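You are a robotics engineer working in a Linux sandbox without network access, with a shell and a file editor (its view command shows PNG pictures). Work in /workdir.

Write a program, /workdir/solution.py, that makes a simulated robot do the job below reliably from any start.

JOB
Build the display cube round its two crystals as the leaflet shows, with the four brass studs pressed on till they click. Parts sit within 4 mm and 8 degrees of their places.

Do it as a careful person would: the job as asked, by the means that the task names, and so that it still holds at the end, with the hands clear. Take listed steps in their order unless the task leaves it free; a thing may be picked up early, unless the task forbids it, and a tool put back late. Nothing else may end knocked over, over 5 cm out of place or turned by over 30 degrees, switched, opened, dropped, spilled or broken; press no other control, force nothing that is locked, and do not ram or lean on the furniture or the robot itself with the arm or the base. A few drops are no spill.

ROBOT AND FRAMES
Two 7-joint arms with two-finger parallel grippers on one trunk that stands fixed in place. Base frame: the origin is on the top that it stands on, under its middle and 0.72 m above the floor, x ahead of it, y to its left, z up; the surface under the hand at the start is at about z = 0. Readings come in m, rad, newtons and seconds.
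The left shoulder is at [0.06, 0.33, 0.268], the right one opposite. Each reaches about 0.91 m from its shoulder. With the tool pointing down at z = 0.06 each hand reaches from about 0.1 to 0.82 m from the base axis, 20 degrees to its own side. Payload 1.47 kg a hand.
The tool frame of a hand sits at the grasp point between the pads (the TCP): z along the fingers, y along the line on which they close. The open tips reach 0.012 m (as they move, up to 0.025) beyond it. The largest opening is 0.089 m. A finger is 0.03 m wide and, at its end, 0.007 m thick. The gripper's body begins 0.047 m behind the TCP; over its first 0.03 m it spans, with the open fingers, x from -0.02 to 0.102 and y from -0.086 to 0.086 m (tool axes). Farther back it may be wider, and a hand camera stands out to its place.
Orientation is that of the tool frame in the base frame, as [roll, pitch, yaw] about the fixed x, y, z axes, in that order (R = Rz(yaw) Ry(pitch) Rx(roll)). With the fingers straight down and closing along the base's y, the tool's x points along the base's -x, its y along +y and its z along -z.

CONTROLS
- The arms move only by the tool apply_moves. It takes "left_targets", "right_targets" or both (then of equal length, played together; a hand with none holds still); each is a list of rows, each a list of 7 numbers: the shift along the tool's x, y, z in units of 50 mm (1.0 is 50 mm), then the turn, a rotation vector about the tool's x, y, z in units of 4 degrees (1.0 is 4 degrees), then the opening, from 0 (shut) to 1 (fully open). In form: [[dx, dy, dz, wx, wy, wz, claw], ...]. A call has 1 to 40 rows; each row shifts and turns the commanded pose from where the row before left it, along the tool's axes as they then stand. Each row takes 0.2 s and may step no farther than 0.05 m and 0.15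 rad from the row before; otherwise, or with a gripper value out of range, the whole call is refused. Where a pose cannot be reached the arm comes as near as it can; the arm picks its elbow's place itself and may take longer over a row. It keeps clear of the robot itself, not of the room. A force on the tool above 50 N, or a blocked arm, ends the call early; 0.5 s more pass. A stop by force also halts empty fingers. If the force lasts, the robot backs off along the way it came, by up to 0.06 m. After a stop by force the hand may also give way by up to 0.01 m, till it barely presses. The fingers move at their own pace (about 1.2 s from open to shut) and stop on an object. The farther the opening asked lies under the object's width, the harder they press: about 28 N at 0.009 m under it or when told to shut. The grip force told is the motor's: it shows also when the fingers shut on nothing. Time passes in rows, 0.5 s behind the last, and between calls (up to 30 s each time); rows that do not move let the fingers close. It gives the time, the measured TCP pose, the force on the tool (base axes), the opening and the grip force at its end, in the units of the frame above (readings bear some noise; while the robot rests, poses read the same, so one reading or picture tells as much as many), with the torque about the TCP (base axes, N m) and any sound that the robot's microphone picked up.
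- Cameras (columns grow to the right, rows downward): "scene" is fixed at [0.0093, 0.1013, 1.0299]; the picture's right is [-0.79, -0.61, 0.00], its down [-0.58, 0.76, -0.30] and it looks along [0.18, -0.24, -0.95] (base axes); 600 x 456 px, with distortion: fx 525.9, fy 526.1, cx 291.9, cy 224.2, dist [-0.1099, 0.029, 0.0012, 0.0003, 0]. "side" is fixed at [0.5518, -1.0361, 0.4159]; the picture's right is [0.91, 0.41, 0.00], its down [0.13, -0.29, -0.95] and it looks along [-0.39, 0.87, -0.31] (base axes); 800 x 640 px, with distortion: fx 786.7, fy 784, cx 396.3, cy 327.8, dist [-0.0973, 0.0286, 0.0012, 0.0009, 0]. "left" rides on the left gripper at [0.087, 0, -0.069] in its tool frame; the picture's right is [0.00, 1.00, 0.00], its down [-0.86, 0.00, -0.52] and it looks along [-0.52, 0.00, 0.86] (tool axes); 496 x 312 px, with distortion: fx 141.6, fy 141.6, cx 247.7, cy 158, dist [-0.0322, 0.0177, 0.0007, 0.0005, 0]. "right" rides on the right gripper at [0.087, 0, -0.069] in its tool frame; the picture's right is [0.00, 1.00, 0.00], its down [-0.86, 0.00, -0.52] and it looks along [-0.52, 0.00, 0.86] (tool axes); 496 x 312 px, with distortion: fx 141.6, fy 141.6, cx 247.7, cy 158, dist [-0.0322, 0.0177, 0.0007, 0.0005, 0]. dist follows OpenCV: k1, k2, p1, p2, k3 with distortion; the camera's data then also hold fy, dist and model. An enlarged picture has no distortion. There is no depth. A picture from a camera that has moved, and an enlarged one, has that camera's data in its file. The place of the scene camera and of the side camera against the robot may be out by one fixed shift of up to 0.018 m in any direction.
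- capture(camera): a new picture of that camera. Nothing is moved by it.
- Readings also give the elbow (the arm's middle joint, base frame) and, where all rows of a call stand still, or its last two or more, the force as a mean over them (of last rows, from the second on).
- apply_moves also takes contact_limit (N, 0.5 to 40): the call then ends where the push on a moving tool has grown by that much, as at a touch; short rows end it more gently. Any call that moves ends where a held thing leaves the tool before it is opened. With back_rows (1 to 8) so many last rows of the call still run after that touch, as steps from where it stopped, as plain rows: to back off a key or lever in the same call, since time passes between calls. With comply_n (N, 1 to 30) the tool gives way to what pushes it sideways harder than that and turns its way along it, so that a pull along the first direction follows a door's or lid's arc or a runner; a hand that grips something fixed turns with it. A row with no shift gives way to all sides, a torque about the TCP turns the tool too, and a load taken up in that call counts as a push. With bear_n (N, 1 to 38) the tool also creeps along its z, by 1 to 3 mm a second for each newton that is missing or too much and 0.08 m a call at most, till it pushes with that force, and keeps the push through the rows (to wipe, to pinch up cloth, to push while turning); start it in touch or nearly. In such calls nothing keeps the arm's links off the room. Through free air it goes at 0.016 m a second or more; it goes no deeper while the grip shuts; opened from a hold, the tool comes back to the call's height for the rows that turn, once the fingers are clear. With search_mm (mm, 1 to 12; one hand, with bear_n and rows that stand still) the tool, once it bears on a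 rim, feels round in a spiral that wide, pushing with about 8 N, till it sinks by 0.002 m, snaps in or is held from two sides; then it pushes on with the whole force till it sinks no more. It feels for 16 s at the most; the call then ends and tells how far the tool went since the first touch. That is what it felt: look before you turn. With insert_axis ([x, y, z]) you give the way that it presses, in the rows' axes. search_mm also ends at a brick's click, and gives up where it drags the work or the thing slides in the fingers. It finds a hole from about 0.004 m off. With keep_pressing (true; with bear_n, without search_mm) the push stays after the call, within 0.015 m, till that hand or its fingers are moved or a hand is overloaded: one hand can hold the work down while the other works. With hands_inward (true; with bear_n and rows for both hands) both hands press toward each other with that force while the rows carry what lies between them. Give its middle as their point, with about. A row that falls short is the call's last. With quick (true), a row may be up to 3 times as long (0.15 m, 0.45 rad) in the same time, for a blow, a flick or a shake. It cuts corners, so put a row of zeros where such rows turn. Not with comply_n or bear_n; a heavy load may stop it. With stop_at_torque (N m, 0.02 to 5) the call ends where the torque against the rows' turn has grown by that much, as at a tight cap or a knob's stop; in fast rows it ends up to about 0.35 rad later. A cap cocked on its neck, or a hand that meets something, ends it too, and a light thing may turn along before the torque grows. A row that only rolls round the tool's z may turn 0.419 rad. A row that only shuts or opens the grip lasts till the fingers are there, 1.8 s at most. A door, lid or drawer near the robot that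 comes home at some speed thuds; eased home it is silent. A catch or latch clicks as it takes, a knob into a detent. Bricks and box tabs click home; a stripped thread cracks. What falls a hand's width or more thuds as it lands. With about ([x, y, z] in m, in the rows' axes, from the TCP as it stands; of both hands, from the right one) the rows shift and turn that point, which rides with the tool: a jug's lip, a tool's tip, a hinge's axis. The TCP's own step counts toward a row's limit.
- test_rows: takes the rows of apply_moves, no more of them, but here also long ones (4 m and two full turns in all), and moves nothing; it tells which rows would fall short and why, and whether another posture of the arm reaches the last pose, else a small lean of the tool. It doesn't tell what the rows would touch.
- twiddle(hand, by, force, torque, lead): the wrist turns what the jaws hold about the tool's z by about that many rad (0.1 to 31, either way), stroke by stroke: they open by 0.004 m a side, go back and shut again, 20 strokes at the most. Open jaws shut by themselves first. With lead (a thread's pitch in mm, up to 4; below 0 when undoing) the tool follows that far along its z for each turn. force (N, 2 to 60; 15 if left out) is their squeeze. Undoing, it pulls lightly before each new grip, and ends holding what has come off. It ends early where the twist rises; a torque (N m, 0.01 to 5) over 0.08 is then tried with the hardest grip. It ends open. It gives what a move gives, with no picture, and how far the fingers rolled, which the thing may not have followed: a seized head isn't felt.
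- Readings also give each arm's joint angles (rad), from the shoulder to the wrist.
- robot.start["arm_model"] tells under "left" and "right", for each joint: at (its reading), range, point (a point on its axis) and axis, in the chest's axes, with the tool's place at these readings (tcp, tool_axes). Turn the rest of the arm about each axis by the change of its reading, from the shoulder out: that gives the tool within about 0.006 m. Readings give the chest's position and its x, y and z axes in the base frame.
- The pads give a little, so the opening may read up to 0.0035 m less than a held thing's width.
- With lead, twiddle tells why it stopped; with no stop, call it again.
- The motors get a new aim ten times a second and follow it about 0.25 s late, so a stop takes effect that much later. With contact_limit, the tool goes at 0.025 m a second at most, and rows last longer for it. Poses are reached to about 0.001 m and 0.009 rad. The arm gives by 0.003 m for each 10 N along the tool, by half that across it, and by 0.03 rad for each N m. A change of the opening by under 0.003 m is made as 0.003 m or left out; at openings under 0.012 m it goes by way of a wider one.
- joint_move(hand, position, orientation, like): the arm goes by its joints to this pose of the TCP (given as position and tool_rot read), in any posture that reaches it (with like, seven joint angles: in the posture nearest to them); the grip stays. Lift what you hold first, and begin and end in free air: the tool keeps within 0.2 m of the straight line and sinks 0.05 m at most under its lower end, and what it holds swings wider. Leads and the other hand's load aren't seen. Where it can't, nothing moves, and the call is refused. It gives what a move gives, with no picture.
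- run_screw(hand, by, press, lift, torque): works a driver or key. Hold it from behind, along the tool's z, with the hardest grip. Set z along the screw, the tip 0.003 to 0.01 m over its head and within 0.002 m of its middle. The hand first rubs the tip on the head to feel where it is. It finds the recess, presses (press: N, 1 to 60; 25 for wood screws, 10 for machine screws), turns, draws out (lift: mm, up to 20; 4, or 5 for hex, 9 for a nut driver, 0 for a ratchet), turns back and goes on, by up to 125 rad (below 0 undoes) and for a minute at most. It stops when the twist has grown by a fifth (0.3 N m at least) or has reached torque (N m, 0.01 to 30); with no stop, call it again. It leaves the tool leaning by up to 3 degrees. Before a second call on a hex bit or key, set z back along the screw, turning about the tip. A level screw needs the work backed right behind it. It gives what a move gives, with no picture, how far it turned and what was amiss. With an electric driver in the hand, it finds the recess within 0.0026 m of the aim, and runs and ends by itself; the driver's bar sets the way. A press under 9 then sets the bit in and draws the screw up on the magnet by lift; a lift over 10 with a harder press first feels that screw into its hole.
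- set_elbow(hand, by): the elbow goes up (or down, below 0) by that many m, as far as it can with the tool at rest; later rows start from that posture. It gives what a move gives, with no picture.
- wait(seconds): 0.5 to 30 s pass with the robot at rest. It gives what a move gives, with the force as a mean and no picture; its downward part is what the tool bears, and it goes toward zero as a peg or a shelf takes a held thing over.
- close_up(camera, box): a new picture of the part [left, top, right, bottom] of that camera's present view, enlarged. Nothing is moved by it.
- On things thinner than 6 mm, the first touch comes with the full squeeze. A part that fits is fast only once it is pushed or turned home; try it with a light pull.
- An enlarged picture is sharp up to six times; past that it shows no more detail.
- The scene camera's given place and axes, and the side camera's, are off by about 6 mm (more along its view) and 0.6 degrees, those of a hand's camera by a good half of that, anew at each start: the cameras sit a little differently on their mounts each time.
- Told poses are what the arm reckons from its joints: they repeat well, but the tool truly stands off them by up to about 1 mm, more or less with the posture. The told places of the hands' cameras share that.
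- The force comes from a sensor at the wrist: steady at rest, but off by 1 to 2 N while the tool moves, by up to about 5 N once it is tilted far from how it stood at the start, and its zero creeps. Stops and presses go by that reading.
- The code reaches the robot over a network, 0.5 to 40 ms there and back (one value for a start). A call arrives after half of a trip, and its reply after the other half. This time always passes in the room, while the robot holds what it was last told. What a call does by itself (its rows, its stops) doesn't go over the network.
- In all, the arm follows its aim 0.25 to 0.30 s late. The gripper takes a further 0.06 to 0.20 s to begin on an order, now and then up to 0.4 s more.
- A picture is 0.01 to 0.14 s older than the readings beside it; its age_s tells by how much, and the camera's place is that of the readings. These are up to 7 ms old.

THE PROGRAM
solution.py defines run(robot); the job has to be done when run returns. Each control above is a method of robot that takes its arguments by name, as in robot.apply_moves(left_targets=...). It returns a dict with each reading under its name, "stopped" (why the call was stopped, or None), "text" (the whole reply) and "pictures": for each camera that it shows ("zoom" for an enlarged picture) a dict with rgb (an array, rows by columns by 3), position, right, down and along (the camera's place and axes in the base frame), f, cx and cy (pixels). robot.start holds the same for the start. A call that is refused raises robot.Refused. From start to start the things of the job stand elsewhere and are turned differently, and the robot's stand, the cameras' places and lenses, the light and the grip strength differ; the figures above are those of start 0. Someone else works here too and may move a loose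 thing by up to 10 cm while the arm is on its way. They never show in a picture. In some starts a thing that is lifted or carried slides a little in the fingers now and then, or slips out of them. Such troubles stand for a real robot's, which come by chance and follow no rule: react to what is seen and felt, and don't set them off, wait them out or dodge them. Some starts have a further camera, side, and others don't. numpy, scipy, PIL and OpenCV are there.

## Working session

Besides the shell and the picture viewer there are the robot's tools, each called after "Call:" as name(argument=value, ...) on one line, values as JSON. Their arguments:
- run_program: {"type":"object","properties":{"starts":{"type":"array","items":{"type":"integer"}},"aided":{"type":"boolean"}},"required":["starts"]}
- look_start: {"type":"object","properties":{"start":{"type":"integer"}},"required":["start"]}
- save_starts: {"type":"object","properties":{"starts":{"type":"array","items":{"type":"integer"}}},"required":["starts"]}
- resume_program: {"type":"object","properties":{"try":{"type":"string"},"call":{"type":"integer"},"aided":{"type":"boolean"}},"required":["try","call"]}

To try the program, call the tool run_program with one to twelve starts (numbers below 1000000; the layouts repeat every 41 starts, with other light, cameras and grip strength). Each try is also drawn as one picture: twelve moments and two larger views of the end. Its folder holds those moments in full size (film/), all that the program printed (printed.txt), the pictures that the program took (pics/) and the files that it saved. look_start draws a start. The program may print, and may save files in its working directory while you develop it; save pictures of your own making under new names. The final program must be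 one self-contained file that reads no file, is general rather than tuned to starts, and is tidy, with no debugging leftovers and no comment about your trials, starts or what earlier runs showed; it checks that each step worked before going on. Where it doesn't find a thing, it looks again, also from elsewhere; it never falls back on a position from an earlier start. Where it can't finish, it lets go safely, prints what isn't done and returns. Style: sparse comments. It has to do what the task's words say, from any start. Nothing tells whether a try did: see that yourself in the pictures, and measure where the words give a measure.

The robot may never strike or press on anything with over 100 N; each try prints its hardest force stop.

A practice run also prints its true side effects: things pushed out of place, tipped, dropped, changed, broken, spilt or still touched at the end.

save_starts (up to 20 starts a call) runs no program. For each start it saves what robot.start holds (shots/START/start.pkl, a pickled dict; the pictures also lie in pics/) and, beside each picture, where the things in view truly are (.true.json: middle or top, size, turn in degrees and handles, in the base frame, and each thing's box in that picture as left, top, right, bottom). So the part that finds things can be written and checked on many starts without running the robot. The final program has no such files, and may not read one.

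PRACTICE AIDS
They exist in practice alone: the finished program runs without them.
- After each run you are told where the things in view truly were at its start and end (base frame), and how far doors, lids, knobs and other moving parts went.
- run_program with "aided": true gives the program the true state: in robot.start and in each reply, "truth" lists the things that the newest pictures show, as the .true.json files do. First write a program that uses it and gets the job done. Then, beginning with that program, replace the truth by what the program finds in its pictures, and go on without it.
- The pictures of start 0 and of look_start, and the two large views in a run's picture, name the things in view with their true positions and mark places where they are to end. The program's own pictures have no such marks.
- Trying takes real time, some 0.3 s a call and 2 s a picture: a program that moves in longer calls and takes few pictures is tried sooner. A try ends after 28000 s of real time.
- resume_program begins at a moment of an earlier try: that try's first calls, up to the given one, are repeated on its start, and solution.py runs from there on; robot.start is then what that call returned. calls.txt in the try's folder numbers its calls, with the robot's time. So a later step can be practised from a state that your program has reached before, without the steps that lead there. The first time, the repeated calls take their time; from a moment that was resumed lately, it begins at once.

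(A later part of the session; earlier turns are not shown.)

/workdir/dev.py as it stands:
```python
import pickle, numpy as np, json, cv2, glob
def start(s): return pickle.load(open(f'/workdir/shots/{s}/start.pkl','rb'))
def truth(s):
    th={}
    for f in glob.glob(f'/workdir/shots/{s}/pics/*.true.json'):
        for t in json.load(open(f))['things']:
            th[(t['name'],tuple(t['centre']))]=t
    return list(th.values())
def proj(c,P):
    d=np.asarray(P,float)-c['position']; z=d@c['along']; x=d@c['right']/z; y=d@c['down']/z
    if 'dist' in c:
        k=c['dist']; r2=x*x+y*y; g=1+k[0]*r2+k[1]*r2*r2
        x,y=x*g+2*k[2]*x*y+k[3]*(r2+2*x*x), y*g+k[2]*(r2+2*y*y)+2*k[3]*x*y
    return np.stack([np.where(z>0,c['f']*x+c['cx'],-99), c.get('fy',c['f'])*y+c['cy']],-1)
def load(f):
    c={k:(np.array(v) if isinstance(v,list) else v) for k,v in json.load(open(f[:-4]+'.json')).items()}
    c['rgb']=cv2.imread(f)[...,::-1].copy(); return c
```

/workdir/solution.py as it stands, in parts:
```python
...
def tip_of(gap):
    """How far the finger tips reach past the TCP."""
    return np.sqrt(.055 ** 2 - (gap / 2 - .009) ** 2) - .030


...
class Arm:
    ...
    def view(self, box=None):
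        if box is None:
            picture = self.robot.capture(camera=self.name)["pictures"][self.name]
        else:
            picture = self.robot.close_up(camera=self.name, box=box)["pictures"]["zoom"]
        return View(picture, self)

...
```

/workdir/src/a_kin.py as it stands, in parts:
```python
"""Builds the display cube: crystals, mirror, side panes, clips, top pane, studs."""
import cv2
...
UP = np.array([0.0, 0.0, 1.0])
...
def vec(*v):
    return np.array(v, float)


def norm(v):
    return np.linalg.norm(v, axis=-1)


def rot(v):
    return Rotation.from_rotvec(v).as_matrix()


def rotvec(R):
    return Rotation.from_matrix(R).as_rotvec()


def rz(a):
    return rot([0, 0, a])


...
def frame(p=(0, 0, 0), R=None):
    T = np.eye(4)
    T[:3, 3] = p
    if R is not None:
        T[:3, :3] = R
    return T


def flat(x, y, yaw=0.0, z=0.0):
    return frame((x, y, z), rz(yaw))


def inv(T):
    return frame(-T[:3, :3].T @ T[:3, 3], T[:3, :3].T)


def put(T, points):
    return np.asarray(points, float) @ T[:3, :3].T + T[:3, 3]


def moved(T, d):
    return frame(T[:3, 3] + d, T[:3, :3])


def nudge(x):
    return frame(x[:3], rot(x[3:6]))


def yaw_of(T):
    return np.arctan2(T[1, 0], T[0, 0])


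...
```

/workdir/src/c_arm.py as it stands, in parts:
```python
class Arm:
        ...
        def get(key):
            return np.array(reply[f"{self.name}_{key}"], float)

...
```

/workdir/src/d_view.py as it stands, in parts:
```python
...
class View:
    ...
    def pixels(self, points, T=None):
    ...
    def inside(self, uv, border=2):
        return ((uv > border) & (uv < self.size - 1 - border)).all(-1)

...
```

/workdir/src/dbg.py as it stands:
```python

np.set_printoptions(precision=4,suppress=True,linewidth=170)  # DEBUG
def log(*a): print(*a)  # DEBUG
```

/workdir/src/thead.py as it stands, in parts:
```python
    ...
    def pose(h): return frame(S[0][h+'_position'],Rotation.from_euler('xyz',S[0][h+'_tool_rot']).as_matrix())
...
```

View /tmp/m.png

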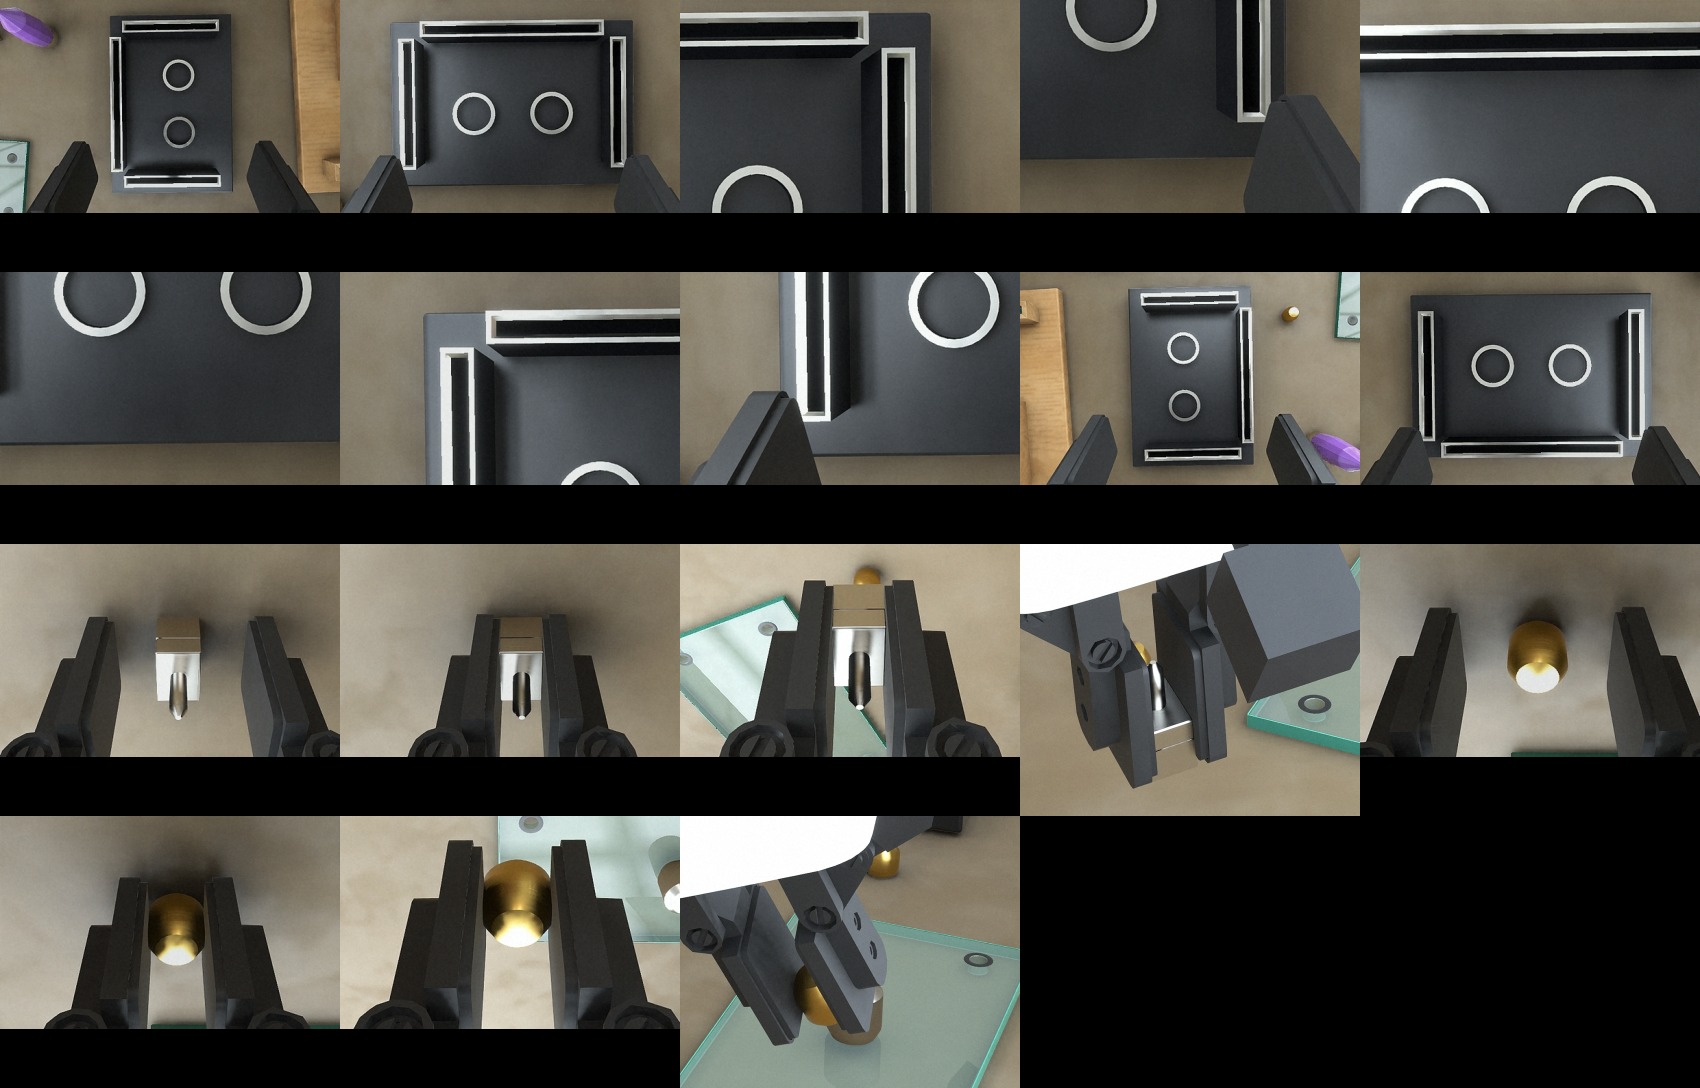

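```bash
cd /workdir; cat >> src/d_view.py <<'E'

    def chroma(self):
        """Log red/green and blue/green of each pixel."""
        if "chroma" not in self.cache:
            level = np.log(cv2.GaussianBlur(self.rgb.astype(np.float32), (0, 0), .7) + 14)
            self.cache["chroma"] = level[..., 0] - level[..., 1], level[..., 2] - level[..., 1]
        return self.cache["chroma"]

    def layer(self, cue):
        if cue == "any":
            return self.rgb.astype(np.float32) * .7
        if cue == "bright":
            return self.rgb.astype(np.float32).mean(2, keepdims=True)
        red, blue = self.chroma()
        return {"teal": -90 * red, "purple": 45 * (red + blue), "warm": 70 * (red - blue)}[cue][..., None]

    def slopes(self, cue, blur):
        """Smoothed gradients, scaled so that a step edge reads about its height."""
        if (cue, blur) not in self.cache:
            layer = cv2.GaussianBlur(self.layer(cue), (0, 0), blur)
            gain = 2.5 * np.hypot(blur, 1) / 8
            self.cache[cue, blur] = [np.atleast_3d(cv2.Sobel(layer, -1, dx, 1 - dx, scale=gain)) for dx in (1, 0)]
        return self.cache[cue, blur]

    def edge_strength(self, cue, blur, uv, normal):
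        """The step in the cue, across and along lines with these normals; uv is lines x samples x 2."""
        u, v = uv[..., 0].astype(np.float32), uv[..., 1].astype(np.float32)
        gx, gy = (cv2.remap(g, u, v, cv2.INTER_LINEAR).reshape(*u.shape, -1) for g in self.slopes(cue, blur))
        nx, ny = normal.astype(np.float32).T[:, :, None, None]
        across, along = gx * nx + gy * ny, gx * ny - gy * nx
        across = np.sqrt((across * across).sum(-1)) if cue == "any" else np.maximum(-across[..., 0], 0)
        return across, np.sqrt((along * along).sum(-1))


# ---------------------------------------------------------------- shapes

def oblong(sx, sy, z, x=0.0, y=0.0):
    return vec([-sx, -sy, 0], [sx, -sy, 0], [sx, sy, 0], [-sx, sy, 0]) / 2 + [x, y, z]


def circle(r, z, x=0.0, y=0.0, n=32):
    a = np.arange(n) * 2 * np.pi / n
    return np.c_[x + r * np.cos(a), y + r * np.sin(a), np.full(n, z)]


def unit(v):
    return v / np.maximum(norm(v), 1e-12)[..., None]


class Solid:
    """A convex body through a stack of level rings."""

    def __init__(self, *rings):
        r = self.rings = np.array(rings)
        side = unit(np.cross(np.roll(r, -1, 1)[:-1] - r[:-1], r[1:] - r[:-1]))
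        cap = np.tile(UP, (1, r.shape[1], 1))
        self.faces = np.concatenate([-cap, side, cap])
        self.normals = np.vstack([side.reshape(-1, 3), -UP, UP])
        self.offsets = (r.reshape(-1, 3) @ self.normals.T).max(0)

    def hides(self, points, eye):
        start, end = points @ self.normals.T - self.offsets + 2e-4, eye @ self.normals.T - self.offsets + 2e-4
        t = start / np.where(np.abs(start - end) < 1e-12, 1e-12, start - end)
        enter, leave = np.where(start > end, t, 0).max(1), np.where(start < end, t, 1).min(1)
        return np.maximum(enter, 0) < np.minimum(leave, 1)

    def edges(self, cue, creases=False, lowest=0):
        """Rows of: start, end, the two faces' normals, which way is out, shown as outline only, cue."""
        r, f, n = self.rings, self.faces, self.rings.shape[1]
        rows = [(r[i, k], r[i, (k + 1) % n], f[i, k], f[i + 1, k], f[i, k] + f[i + 1, k], not creases, cue)
                for i in range(lowest, len(r)) for k in range(n)]
        return rows + [(r[i, k], r[i + 1, k], f[i + 1, k], f[i + 1, k - 1], f[i + 1, k] + f[i + 1, k - 1],
                        n > 4 or not creases, cue) for i in range(len(r) - 1) for k in range(n)]


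def brick(sx, sy, z0, z1, x=0.0, y=0.0):
    return Solid(oblong(sx, sy, z0, x, y), oblong(sx, sy, z1, x, y))


def turned(*profile, x=0.0, y=0.0):
    return Solid(*[circle(r, z, x, y) for r, z in profile])


def loop(ring, cue, sign=1):
    """The edge of a patch that faces up and has more (or less) of the cue than what lies round it."""
    return [(a, b, UP, UP, sign * np.cross(b - a, UP), False, cue) for a, b in zip(ring, np.roll(ring, -1, 0))]


class Shape:
    def __init__(self, solids, edges, spacing, clear=()):
        self.solids = solids
        rows = [(a + (b - a) * (k + .5) / n, unit(b - a), *rest) for a, b, *rest in edges
                for n in [max(int(norm(b - a) / spacing), 1)] for k in range(n)]
        self.points, self.along, self.face_a, self.face_b, self.out, self.outline, self.cue = map(np.array, zip(*rows))
        self.corners = np.vstack([s.rings.reshape(-1, 3) for s in [*solids, *clear]])

    def shown(self, view, pose, screens=()):
        """The edge points in sight: their indices, pixels and outward normals in the picture."""
        eye = put(inv(pose), view.T[:3, 3])
        sight = eye - self.points
        a, b = (self.face_a * sight).sum(1) > 0, (self.face_b * sight).sum(1) > 0
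        k = np.flatnonzero(np.where(self.outline, a ^ b, a | b))
        world = put(pose, self.points[k])
        uv = view.pixels(world)
        keep = view.inside(uv)
        for solid in self.solids:
            keep &= ~solid.hides(self.points[k], eye)
        for solid, T in [*screens, *gripper_screens(view)]:
            keep &= ~solid.hides(put(inv(T), world), put(inv(T), view.T[:3, 3]))
        along = view.pixels(world + 1e-4 * self.along[k] @ pose[:3, :3].T) - uv
        normal = unit(along[:, ::-1] * [1, -1])
        out = view.pixels(world + 1e-4 * unit(self.out[k]) @ pose[:3, :3].T) - uv
        normal *= np.where((normal * out).sum(1) < 0, -1, 1)[:, None]
        keep &= norm(along) > .25e-4 * view.f[0] / norm(sight[k])
        return k[keep], uv[keep], normal[keep]


def gripper_screens(view):
    if view.tool is None:
        return []
    if "gripper" not in view.cache:
        tip, half = tip_of(view.gap), view.gap / 2
        solids = [brick(.072, .108, -.16, -.045), brick(.034, view.gap + .07, -.08, tip - .046)]
        for s in (-1, 1):
            solids += [brick(.032, .0085, tip - .06, tip + .001, y=s * (half + .0033)),
                       brick(.024, .019, tip - .06, tip - .007, y=s * (half + .0095))]
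        view.cache["gripper"] = [(s, view.tool) for s in solids]
    return view.cache["gripper"]


def sweep(shape, view, pose, reach, step, turns=(0.0,), screens=(), axes=(0, 1)):
    """The best of a grid of shifts along two of the pose's axes and turns about the third; gives score and pose."""
    grid = np.arange(-round(reach / step), round(reach / step) + 1) * step
    shifts = np.stack(np.meshgrid(grid, grid), -1).reshape(-1, 2)
    ways = pose[:3, list(axes)].T
    blur = float(np.clip(round(.55 * step * view.f[0] / norm(pose[:3, 3] - view.T[:3, 3])), 1, 8))
    best = (0.0, pose)
    for turn in turns:
        trial = pose @ frame(R=rot(turn * np.eye(3)[3 - sum(axes)]))
        k, uv, normal = shape.shown(view, trial, screens)
        if len(k) < 10:
            continue
        thin = slice(None, None, 1 + len(k) // 250)
        k, uv, normal = k[thin], uv[thin], normal[thin]
        world = put(trial, shape.points[k])
        flow = np.stack([(view.pixels(world + 1e-3 * w) - uv) / 1e-3 for w in ways], 1)
        score = np.zeros(len(shifts))
        for cue in set(shape.cue[k]):
            m = shape.cue[k] == cue
            across, along = view.edge_strength(cue, blur, uv[m, None] + shifts @ flow[m], normal[m])
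            score += (across ** 2 / (across ** 2 + 6 * along ** 2 + 18 ** 2)).sum(0) / len(k)
        if score.max() > best[0]:
            best = (score.max(), moved(trial, shifts[score.argmax()] @ ways))
    return best


def match(shape, view, pose, window, screens=()):
    """Picture edges within window (m) of the shape's: points, pixels, normals, and how many were sought."""
    k, uv, normal = shape.shown(view, pose, screens)
    if not len(k):
        return np.zeros((0, 3)), uv, normal, 0
    span = max(window * view.f[0] / norm(put(pose, shape.points[k].mean(0)) - view.T[:3, 3]), 2.0)
    offsets = np.linspace(-span, span, 2 * int(span * 1.5) + 3)
    found, good = np.zeros(len(k)), np.zeros(len(k), bool)
    for cue in set(shape.cue[k]):
        m = shape.cue[k] == cue
        across, along = view.edge_strength(cue, 1.0, uv[m, None] + offsets[:, None] * normal[m, None], normal[m])
        a, b, c = across[:, :-2], across[:, 1:-1], across[:, 2:]
        peak = (b >= a) & (b > c) & (b > 7) & (b > 1.6 * along[:, 1:-1])
        worth = np.where(peak, np.sqrt(b) * np.exp(-(offsets[1:-1] / span) ** 2), 0)
        row, j = np.arange(len(b)), worth.argmax(1)
        a, b, c = a[row, j], b[row, j], c[row, j]
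        found[m] = offsets[j + 1] + (offsets[1] - offsets[0]) * .5 * (c - a) / np.maximum(2 * b - a - c, 1e-6)
        good[m] = worth.max(1) > 0
    return shape.points[k][good], (uv + found[:, None] * normal)[good], normal[good], len(k)


def misfit(view, pose, matches, T=None):
    points, uv, normal, _ = matches
    return ((view.pixels(put(pose, points), T) - uv) * normal).sum(1)


def fit(shape, views, pose, give, windows=(.002, .0012, .0007), screens=()):
    """Aligns the shape's edges with the pictures; give is the spread of the pose's six errors, in its own axes.

    Gives the pose and the share of the edge points that found an edge."""
    give, x = vec(*give), np.zeros(6)
    for window in windows:
        found = [(v, match(shape, v, pose @ nudge(x * give), window, screens), v.T) for v in views]
        found = [f for f in found if len(f[1][0]) >= 4]
        if not found:
            return pose, 0.0

        def errors(x):
            return np.concatenate([misfit(v, pose @ nudge(x * give), m, T) for v, m, T in found])

        scale = np.concatenate([np.full(len(m[0]), max(.3 * window * v.f[0] / norm(pose[:3, 3] - T[:3, 3]), .7))
                                for v, m, T in found])
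        e = errors(x)
        J = np.stack([(errors(x + 1e-3 * d) - e) / 1e-3 for d in np.eye(6)], 1)
        dx = np.zeros(6)
        for _ in range(8):
            w = min(.5, 40 / len(e)) / (1 + ((e + J @ dx) / scale) ** 2) ** 2
            dx = -np.linalg.solve(J.T @ (w[:, None] * J) + np.eye(6), J.T @ (w * e) + x)
        x = x + dx
    hits = (np.abs(e + J @ dx) < 2 * scale).sum()
    return pose @ nudge(x * give), hits / max(sum(m[3] for _, m, _ in found), 20)
E
cat > src/e_parts.py <<'E'


# ---------------------------------------------------------------- the kit

FLOOR, RIM = .018, .04  # heights of the plinth's top and of its channels
RING_X, RING_Y = .031, -.008
SIDE_X, BACK_Y, TAB_Y = .08, .0565, .032
PANE_HEIGHT, TAB_HEIGHT, GLASS = .1, .009, .005
CLIP_BODY, CLIP_TOP = .016, .03


def plinth_shape(d=(.031,-.008,.08,.0565,.0115,.097,.1375,.0174,.0138,.024,.04)):
    RING_X,RING_Y,SIDE_X,BACK_Y,w,l1,l2,ro,ri,zr,RIM=d
    channels = [brick(w, l1, FLOOR, RIM, x=s * SIDE_X) for s in (-1, 1)] + [brick(l2, w, FLOOR, RIM, y=BACK_Y)]
    edges = [e for c in channels for e in loop(c.rings[1], "bright")]
    for s in (-1, 1):
        edges += loop(circle(ro, zr, s * RING_X, RING_Y), "bright")
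        edges += loop(circle(ri, zr, s * RING_X, RING_Y), "bright", -1)
    return Shape(channels + [brick(.2, .136, 0, FLOOR)], edges, .0031)


def tall_shape(d=(.0128,.009,.0143,.026,.0122,.052,.001,.07)):
    body = turned(*np.reshape(d,(-1,2)))
    return Shape([body, turned((.0125, 0), (.0125, .009))], body.edges("purple", lowest=1), .002)


def squat_shape(d=(.0125,.009,.0182,.021,.0187,.031,.0083,.043)):
    body = turned(*np.reshape(d,(-1,2)))
    return Shape([body, turned((.0125, 0), (.0125, .009))], body.edges("warm", lowest=1), .002)


def stud_shape(d=(.0065,.0025,.008,.0115,.0056,.016)):
    body = turned((d[0], 0), (d[2], d[1]), (d[2], d[3]), (d[4], d[5]))
    return Shape([body], body.edges("warm") + loop(body.rings[-1], "any"), .0012)


def clip_shape(d=(.0132,.02,.016,.0025,.026,.0008,.03)):
    body, pin = brick(d[0], d[1], 0, d[2]), turned((d[3], d[2]), (d[3], d[4]), (d[5], d[6]))
    return Shape([body, pin], body.edges("any", lowest=1) + loop(body.rings[1], "any") + pin.edges("any",lowest=3)
                 + loop(circle(d[5], d[6], n=8), "any"), .001)


def side_shape(d=(.005,.09,.1,.032,.012,.1075,.109)):
    GLASS,W,H,TAB_Y,tw,t1,t2=d
    tabs = [Solid(oblong(GLASS, tw, H, y=y), oblong(GLASS, tw, t1, y=y), oblong(.003, tw-.002, t2, y=y)) for y in (-TAB_Y, TAB_Y)]
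    pane = brick(GLASS, W, .024, H)
    edges = [e for t in tabs for e in t.edges("teal", lowest=1)] + loop(pane.rings[1], "teal") + pane.edges("teal", lowest=2)
    return Shape(tabs, edges, .002, [pane])


def mirror_shape(d=(.005,.13,.112)):
    pane = brick(d[0], d[1], .024, d[2])
    return Shape([pane], loop(pane.rings[1], "teal") + pane.edges("teal", lowest=2), .0025)


def top_shape(d=(.188,.104,.08,.032,.006,.01,.024,.007,.027)):
    pane, knob = brick(d[0], d[1], 0, GLASS), turned((.008, GLASS), (d[5], .01), (d[5], d[6]), (d[7], d[8]))
    edges = pane.edges("teal") + loop(knob.rings[-1], "any")
    edges += [e for x in (-d[2], d[2]) for y in (-d[3], d[3]) for e in loop(circle(d[4], GLASS, x, y), "bright", -1)]
    return Shape([knob], edges, .004, [pane])
E
cat > build.sh <<'E'
#!/bin/bash
cd /workdir; cat src/a_kin.py src/dbg.py src/[b-k]_*.py "$@" > solution.py; cp solution.py lib.py
E
chmod +x build.sh; ./build.sh; cat >> dev.py <<'E'
class FA:
    def __init__(s): s.mount=np.zeros(6); s.T=None; s.gap=None
def lv(f,arm=None,gap=None):
    import lib
    v=lib.View(load(f),arm)
    if gap is not None:
        v.gap=gap; v.tool=v.told@lib.inv(lib.frame((.087,0,-.069),lib.vec([0,1,0],[-.8563,0,-.5165],[-.5165,0,.8563]).T))
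    return v
def draw(shape,v,pose,scale=1,screens=()):
    import lib
    im=cv2.resize(v.rgb[...,::-1],None,fx=scale,fy=scale,interpolation=cv2.INTER_CUBIC).copy()
    k,uv,n=shape.shown(v,pose,screens)
    for p in uv: cv2.circle(im,tuple(int(x) for x in ((p+.5)*scale-.5)*16),12,(0,0,255),-1,cv2.LINE_AA,4)
    return im
E
cat > /tmp/a.py <<'E'
import sys; sys.path.insert(0,'/workdir')
from dev import *; from lib import *; from mos import mos
import time
A=FA(); V=[lv(f'runs/009_start0/pics/{n:03d}_zoom.png',A,.0888) for n in (18,21,35,39,22,23,24,25,26,27)]
S=plinth_shape(); P=[]
for v in V[:4]:
    t=time.time(); sc,p=sweep(S,v,flat(.277,-.088,np.radians(-176)),.012,.001); p,q=fit(S,[v],p,(.005,.005,.005,.01,.01,.03)); print(sc,q,p[:3,3],rotvec(p[:3,:3]@rz(np.radians(176))),time.time()-t); P.append(p)
P+= [P[1]]*6
d0=np.array(plinth_shape.__defaults__[0]); x=np.r_[np.zeros(6),.277,-.088,np.radians(-176),d0]
for it in range(3):
    S=plinth_shape(x[9:]); M=[match(S,v,p,.001) for v,p in zip(V,P)]
    I=[[np.argmin(norm(S.points-p)) for p in m[0]] for m in M]
    def res(x):
        A.mount=x[:6]; pts=plinth_shape(x[9:]).points; T=flat(*x[6:9])
        return np.concatenate([misfit(v,T,(pts[i],)+m[1:]) for v,m,i in zip(V,M,I)]+[[(x[-1]-.04)*1e5]])
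    r=least_squares(res,x,loss='soft_l1',x_scale=1e-3); x=r.x; res(x); P=[flat(*x[6:9])]*10
    print(x[:9],x[9:]*1e3,np.std(r.fun))
for v in V[:4]:
    p,q=fit(S,[v],P[0],(.005,.005,.005,.01,.01,.03)); print(q,p[:3,3]*1e3,rotvec(p[:3,:3]@rz(np.radians(176))))
E
python3 /tmp/a.py
```

```text
0.7583630681037903 0.9608938547486033 [ 0.2735 -0.0869 -0.0022] [-0.0006  0.0008  0.0102] 0.023690462112426758
0.691787838935852 0.7363896848137536 [ 0.2754 -0.0898 -0.0018] [-0.0011  0.0005  0.0095] 0.014862298965454102
0.7543402314186096 0.9134078212290503 [ 0.2789 -0.0874 -0.0025] [-0.0009  0.001   0.0086] 0.017609834671020508
0.7431444525718689 0.7392550143266475 [ 0.2759 -0.0846 -0.0016] [-0.0017  0.0009  0.0079] 0.0176236629486084Traceback (most recent call last):
  File "/tmp/a.py", line 16, in <module>
    r=least_squares(res,x,loss='soft_l1',x_scale=1e-3); x=r.x; res(x); P=[flat(*x[6:9])]*10
    return func(*args, **kwargs)
    result = trf(vector_fun.fun, vector_fun.jac, x0, f0, J0, lb, ub, ftol, xtol,
                 gtol, max_nfev, x_scale, loss_function, tr_solver,
                 tr_options.copy(), verbose, callback=callback_wrapped)
    return trf_no_bounds(
        fun, jac, x0, f0, J0, ftol, xtol, gtol, max_nfev, x_scale,
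        loss_function, tr_solver, tr_options, verbose, callback=callback)
    f_new = fun(x_new)
    self._update_fun()
    ~~~~~~~~~~~~~~~~^^
    self.f = self.fun_wrapped(xp_copy(self.x))
             ~~~~~~~~~~~~~~~~^^^^^^^^^^^^^^^^^
    return np.atleast_1d(self.fun(x))
                         ~~~~~~~~^^^
    return self.f(x, *self.args, **self.kwargs)
           ~~~~~~^^^^^^^^^^^^^^^^^^^^^^^^^^^^^^
  File "/tmp/a.py", line 15, in res
    return np.concatenate([misfit(v,T,(pts[i],)+m[1:]) for v,m,i in zip(V,M,I)]+[[(x[-1]-.04)*1e5]])
                                       ~~~^^^
IndexError: index 356 is out of bounds for axis 0 with size 356
```

```bash
cd /workdir; cat > meas.py <<'E'
import lib, numpy as np
from lib import *
def pts(builder,d,counts=None):
    got={}
    class Fake:
        def __init__(s,solids,edges,spacing,clear=()): got['e']=edges; got['s']=spacing
    old=lib.Shape; lib.Shape=Fake; builder(d); lib.Shape=old
    if counts is None: return [max(int(norm(b-a)/got['s']),1) for a,b,*_ in got['e']]
    return np.array([a+(b-a)*(k+.5)/n for (a,b,*_),n in zip(got['e'],counts) for k in range(n)])
def measure(builder,V,P,give,fixed=(),arm=None,shared=False,win=(.0015,.001,.0007),prior=.002):
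    d0=np.array(builder.__defaults__[0]); d=d0.copy(); n=1 if shared else len(V); give=np.array(give)
    x=np.zeros(6*n+6); sd=np.full(len(d),prior); sd[list(fixed)]=1e-6
    m0=arm.mount.copy() if arm else None
    def poses(x): return [P[i]@nudge(x[6*(i%n):6*(i%n)+6]*give) for i in range(len(V))]
    for w in win:
        S=builder(d); c=pts(builder,d); M=[match(S,v,p,w) for v,p in zip(V,poses(x))]
        I=[[np.argmin(norm(S.points-p)) for p in m[0]] for m in M]
        def res(y):
            x=y[:6*n+6]; d=d0+y[6*n+6:]*sd
            if arm: arm.mount=m0+x[-6:]*[.005,.005,.005,.01,.01,.01]
            Q=pts(builder,d,c)
            return np.concatenate([misfit(v,T,(Q[i],)+m[1:]) for v,m,i,T in zip(V,M,I,poses(x))]+[y*.5])
        r=least_squares(res,np.r_[x,(d-d0)/sd],loss='cauchy'); res(r.x); x=r.x[:6*n+6]; d=d0+r.x[6*n+6:]*sd
    print(builder.__name__,d*1e3,'rms',np.median(np.abs(r.fun)), arm.mount*1e3 if arm else '')
    return builder(d),poses(x)
E
cat > /tmp/a.py <<'E'
import sys; sys.path.insert(0,'/workdir')
from dev import *; from lib import *; from mos import mos; from meas import *
A=FA(); V=[lv(f'runs/009_start0/pics/{n:03d}_zoom.png',A,.0888) for n in (18,21,35,39,22,23,24,25,26,27)]
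A.mount=np.array([0,0,-.002,0,0,0.])
S,P=measure(plinth_shape,V,[flat(.2759,-.0872,np.radians(-176)+.009)]*10,(.005,.005,1e-6,1e-6,1e-6,.02),[10],A,True,(.003,.002,.001,.0007)); print(P[0][:3,3],np.degrees(yaw_of(P[0])))
for v in V[:4]:
    p,q=fit(S,[v],P[0],(.005,.005,.005,.01,.01,.03)); print(q,p[:3,3]*1e3,rotvec(p[:3,:3]@rz(np.radians(176))))
ims=[draw(S,V[2],P[0])]
sd=lambda n: lv(f'runs/005_start0/pics/{n:03d}_zoom.png')
for b,vs,p,fx in [(clip_shape,[sd(1)],(.249,-.514,155),[]),(stud_shape,[sd(2)],(.279,-.436,0),[]),(top_shape,[sd(3)],(.384,-.351,89),[]),(side_shape,[sd(5)],(.186,.104,-83),[2]),(mirror_shape,[sd(6)],(.33,.161,7),[]),(tall_shape,[sd(7)],(.207,-.242,0),[]),(squat_shape,[sd(8)],(.434,.014,0),[])]:
    T=flat(p[0],p[1],np.radians(p[2]),.01 if b in(side_shape,mirror_shape) else 0); v=vs[0]
    v.told=moved(v.told,[0,0,0]); T0=T
    # the fixed camera's error is taken up as a shift across the line of sight
    G=frame(T[:3,3],v.T[:3,:3]); S=b(); 
    best=(0,T)
    for dz in np.arange(-.012,.0121,.001):
        r=sweep(S,v,moved(T,v.T[:3,1]*dz),0,.001)
        for dx in np.arange(-.012,.0121,.001):
            r=sweep(S,v,moved(T,v.T[:3,1]*dz+v.T[:3,0]*dx),0,.0012)
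            if r[0]>best[0]: best=r
    print(best[0],(best[1][:3,3]-T[:3,3])*1e3)
    S,P=measure(b,vs,[best[1]],(.001,.001,.001,.005,.005,.02),fx); ims.append(cv2.resize(draw(S,v,P[0]),None,fx=.6,fy=.6,interpolation=cv2.INTER_AREA))
mos(ims,4)
E
python3 /tmp/a.py
```

```text
plinth_shape [ 30.6719  -7.9434  78.3985  55.7377  11.7624  97.5308 136.3327  16.888   13.5882  27.2926  40.    ] rms 0.1341551905469573 [-0.1244  1.4969  0.4076 -4.725  -1.5423 -7.5912]
[ 0.2761 -0.0873 -0.    ] -175.042827627794
1.0 [276.091  -87.2894   0.1828] [0.0001 0.0005 0.0177]
1.0 [276.1424 -87.3262   0.0723] [-0.0001  0.0001  0.0165]
1.0 [276.0504 -87.1801   0.0219] [ 0.0004 -0.0008  0.017 ]
1.0 [276.0835 -87.2231   0.1075] [ 0.0015 -0.0002  0.0164]
0.12529905140399933 [  0.6138  -3.8439 -11.3951]
clip_shape [12.3961 21.2275 16.4768  2.1122 25.8341  0.7451 29.9763] rms 0.11397886223576106 
0.13835546001791954 [ -7.6107  -7.4987 -11.395 ]
stud_shape [ 8.2204 -0.0529  8.0403 11.4415  3.7431 13.7348] rms 0.25100047346989757 
0.2525440454483032 [ -5.783   -6.6865 -11.3951]
top_shape [191.1698 106.2509  78.8093  32.345    6.2245  10.      24.       8.0751  27.2321] rms 0.10555045313680039 
0.3405929505825043 [0.5319 1.2655 2.8488]
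side_shape [  4.7338  90.5619 100.      32.5625  10.7167 107.2008 108.4144] rms 0.08960223124061943 
0.5248465538024902 [ -8.5245  -7.9048 -11.395 ]
mirror_shape [  5.5216 129.828  109.934 ] rms 0.16247879482001876 
0.3956899046897888 [ -7.6107  -7.4987 -11.395 ]
tall_shape [13.0999  8.9237 14.297  25.4479 11.5797 51.0951  0.2142 69.5212] rms 0.14009922169099553 
0.5993213653564453 [ -6.6969  -7.0926 -11.395 ]
squat_shape [12.3019  8.9426 18.9874 20.6617 19.0527 30.964   9.114  41.9634] rms 0.1585919179680223 
```

View /tmp/m.png

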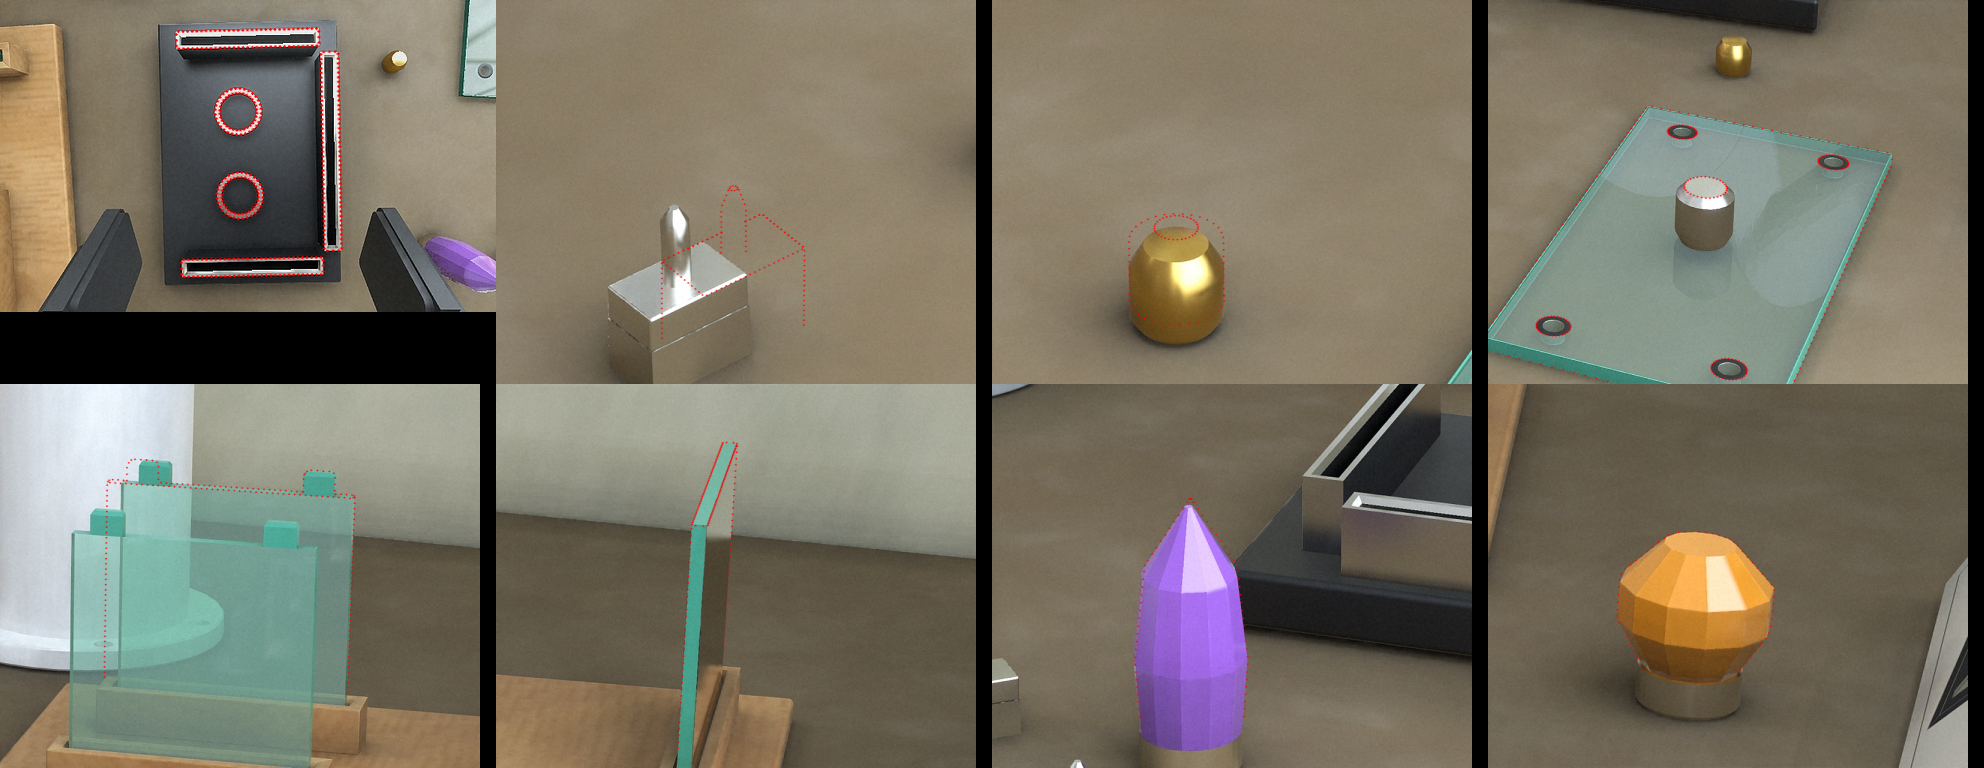

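```bash
cd /workdir; df -h . | tail -1; cat > /tmp/a.py <<'E'
import sys; sys.path.insert(0,'/workdir')
from dev import *; from lib import *; from mos import mos; from meas import *
ims=[]
def sd(n):
    v=lv(f'runs/005_start0/pics/{n:03d}_zoom.png'); v.told=moved(v.told,np.array([.007,.007,.0125])+v.told[:3,2]*.012); return v
for b,vs,p,fx in [(clip_shape,[sd(1)],(.249,-.514,155),[]),(stud_shape,[sd(2)],(.279,-.436,0),[]),(top_shape,[sd(3)],(.384,-.351,89),[]),(side_shape,[sd(5)],(.186,.104,-83),[2]),(tall_shape,[sd(7)],(.207,-.242,0),[]),(squat_shape,[sd(8)],(.434,.014,0),[])]:
    T=flat(p[0],p[1],np.radians(p[2]),.01 if b in(side_shape,mirror_shape) else 0); v=vs[0]
    S=b(); best=(0,T)
    for dz in np.arange(-.007,.0071,.0007):
        for dx in np.arange(-.007,.0071,.0007):
            r=sweep(S,v,moved(T,v.T[:3,1]*dz+v.T[:3,0]*dx),0,.0012)
            if r[0]>best[0]: best=r
    print(best[0],(best[1][:3,3]-T[:3,3])*1e3)
    S,P=measure(b,vs,[best[1]],(.001,.001,.001,.005,.005,.02),fx); ims.append(cv2.resize(draw(S,v,P[0]),None,fx=.5,fy=.5,interpolation=cv2.INTER_AREA))
mos(ims,3)
# colours
R={}
for s in range(40):
    d=start(s);T=truth(s)
    for cn in('left','right','scene'):
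        v=View(d['pictures'][cn]); a,b=v.chroma(); l=np.log(v.rgb.mean(2)+5)
        def samp(P):
            uv=v.pixels(P); uv=np.round(uv[v.inside(uv)]).astype(int)
            if cn!='scene': uv=uv[uv[:,1]<175]
            return np.stack([x[uv[:,1],uv[:,0]] for x in(a,b,l)],1)
        g=np.stack(np.meshgrid(np.arange(.12,.45,.01),np.arange(-.4,.4,.01),[0]),-1).reshape(-1,3)
        tb=samp(g)
        if len(tb)<100: continue
        t0=np.median(tb,0); R.setdefault('table',[]).append(t0)
        for t in T:
            c=vec(*t['centre']); F=flat(c[0],c[1],np.radians(t['yaw'])); n=t['name']
            u=np.random.uniform(-1,1,(60,3))
            P={'cube plinth':u*[.06,.04,0]+[0,0,.018],'top pane':u*[.07,.04,0]+[0,0,.005],'pane holder':u*[.08,.11,0]+[0,0,.01],'display cube leaflet':np.c_[u[:,0]*.18,-.05+u[:,1]*.04,.064+u[:,1]*.055],'squat crystal':u*.004+[0,0,.025],'tall crystal':u*.003+[0,0,.035]}.get(n)
            if P is None: continue
            x=samp(put(F,P))
            if len(x)>40: R.setdefault(n,[]).append(np.median(x,0)-t0)
for n,x in R.items(): print(n,len(x),*np.round(np.percentile(x,[10,25,50,75,90],axis=0).T,2))
E
python3 /tmp/a.py
```

```text
/dev/vda        252G  1.7G   80G   3% /
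0.5759932398796082 [ 0.6397  0.2843 -0.    ]
clip_shape [13.3001 19.8781 16.0581  2.479  26.0155  0.7683 30.4644] rms 0.16655785664114695 
0.6393164992332458 [ 0.  0. -0.]
stud_shape [ 6.1476  2.0831  7.8721 10.9336  5.4995 15.232 ] rms 0.19914768437540978 
0.508335754275322 [-1.4576 -0.1674  1.3294]
top_shape [188.3082 104.7095  77.6612  31.8838   6.1355  10.      24.       7.9579  26.9132] rms 0.11471516600734458 
0.4569786787033081 [-3.3925 -2.7083 -3.3236]
side_shape [  5.0386  89.5879 100.      31.867   11.9494 107.6481 108.6061] rms 0.1197050990664994 
0.7264857292175293 [-1.1903 -0.7691 -0.6647]
tall_shape [12.8526  9.0041 14.4343 30.5998 12.1717 51.3846  0.9569 69.5012] rms 0.1497550463162644 
0.7105035185813904 [-2.6479 -0.9365  0.6647]
squat_shape [11.986   9.3492 18.7692 21.2313 18.6959 31.5231  9.0016 42.2846] rms 0.1771241830616661 
table 120 [0.03 0.05 0.06 0.09 0.1 ] [-0.2  -0.17 -0.15 -0.13 -0.11] [4.41 4.5  4.6  4.7  4.83]
cube plinth 92 [-0.12 -0.12 -0.1  -0.1  -0.09] [0.13 0.15 0.17 0.18 0.19] [-0.9  -0.81 -0.57 -0.38 -0.19]
tall crystal 97 [0.01 0.14 0.26 0.28 0.29] [0.08 0.54 0.72 0.78 0.81] [-0.29 -0.1   0.03  0.23  0.41]
squat crystal 102 [0.03 0.17 0.23 0.28 0.3 ] [-0.62 -0.54 -0.34 -0.17 -0.04] [-0.15  0.13  0.31  0.45  0.61]
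top pane 106 [-0.19 -0.18 -0.16 -0.15 -0.14] [0.07 0.09 0.11 0.12 0.13] [0.12 0.22 0.38 0.47 0.51]
display cube leaflet 56 [-0.08 -0.07 -0.07 -0.06 -0.06] [0.08 0.09 0.1  0.11 0.11] [0.26 0.31 0.35 0.42 0.5 ]
pane holder 18 [0.12 0.14 0.14 0.15 0.15] [-0.2  -0.2  -0.19 -0.16 -0.14] [-0.16 -0.08 -0.05  0.01  0.09]
```

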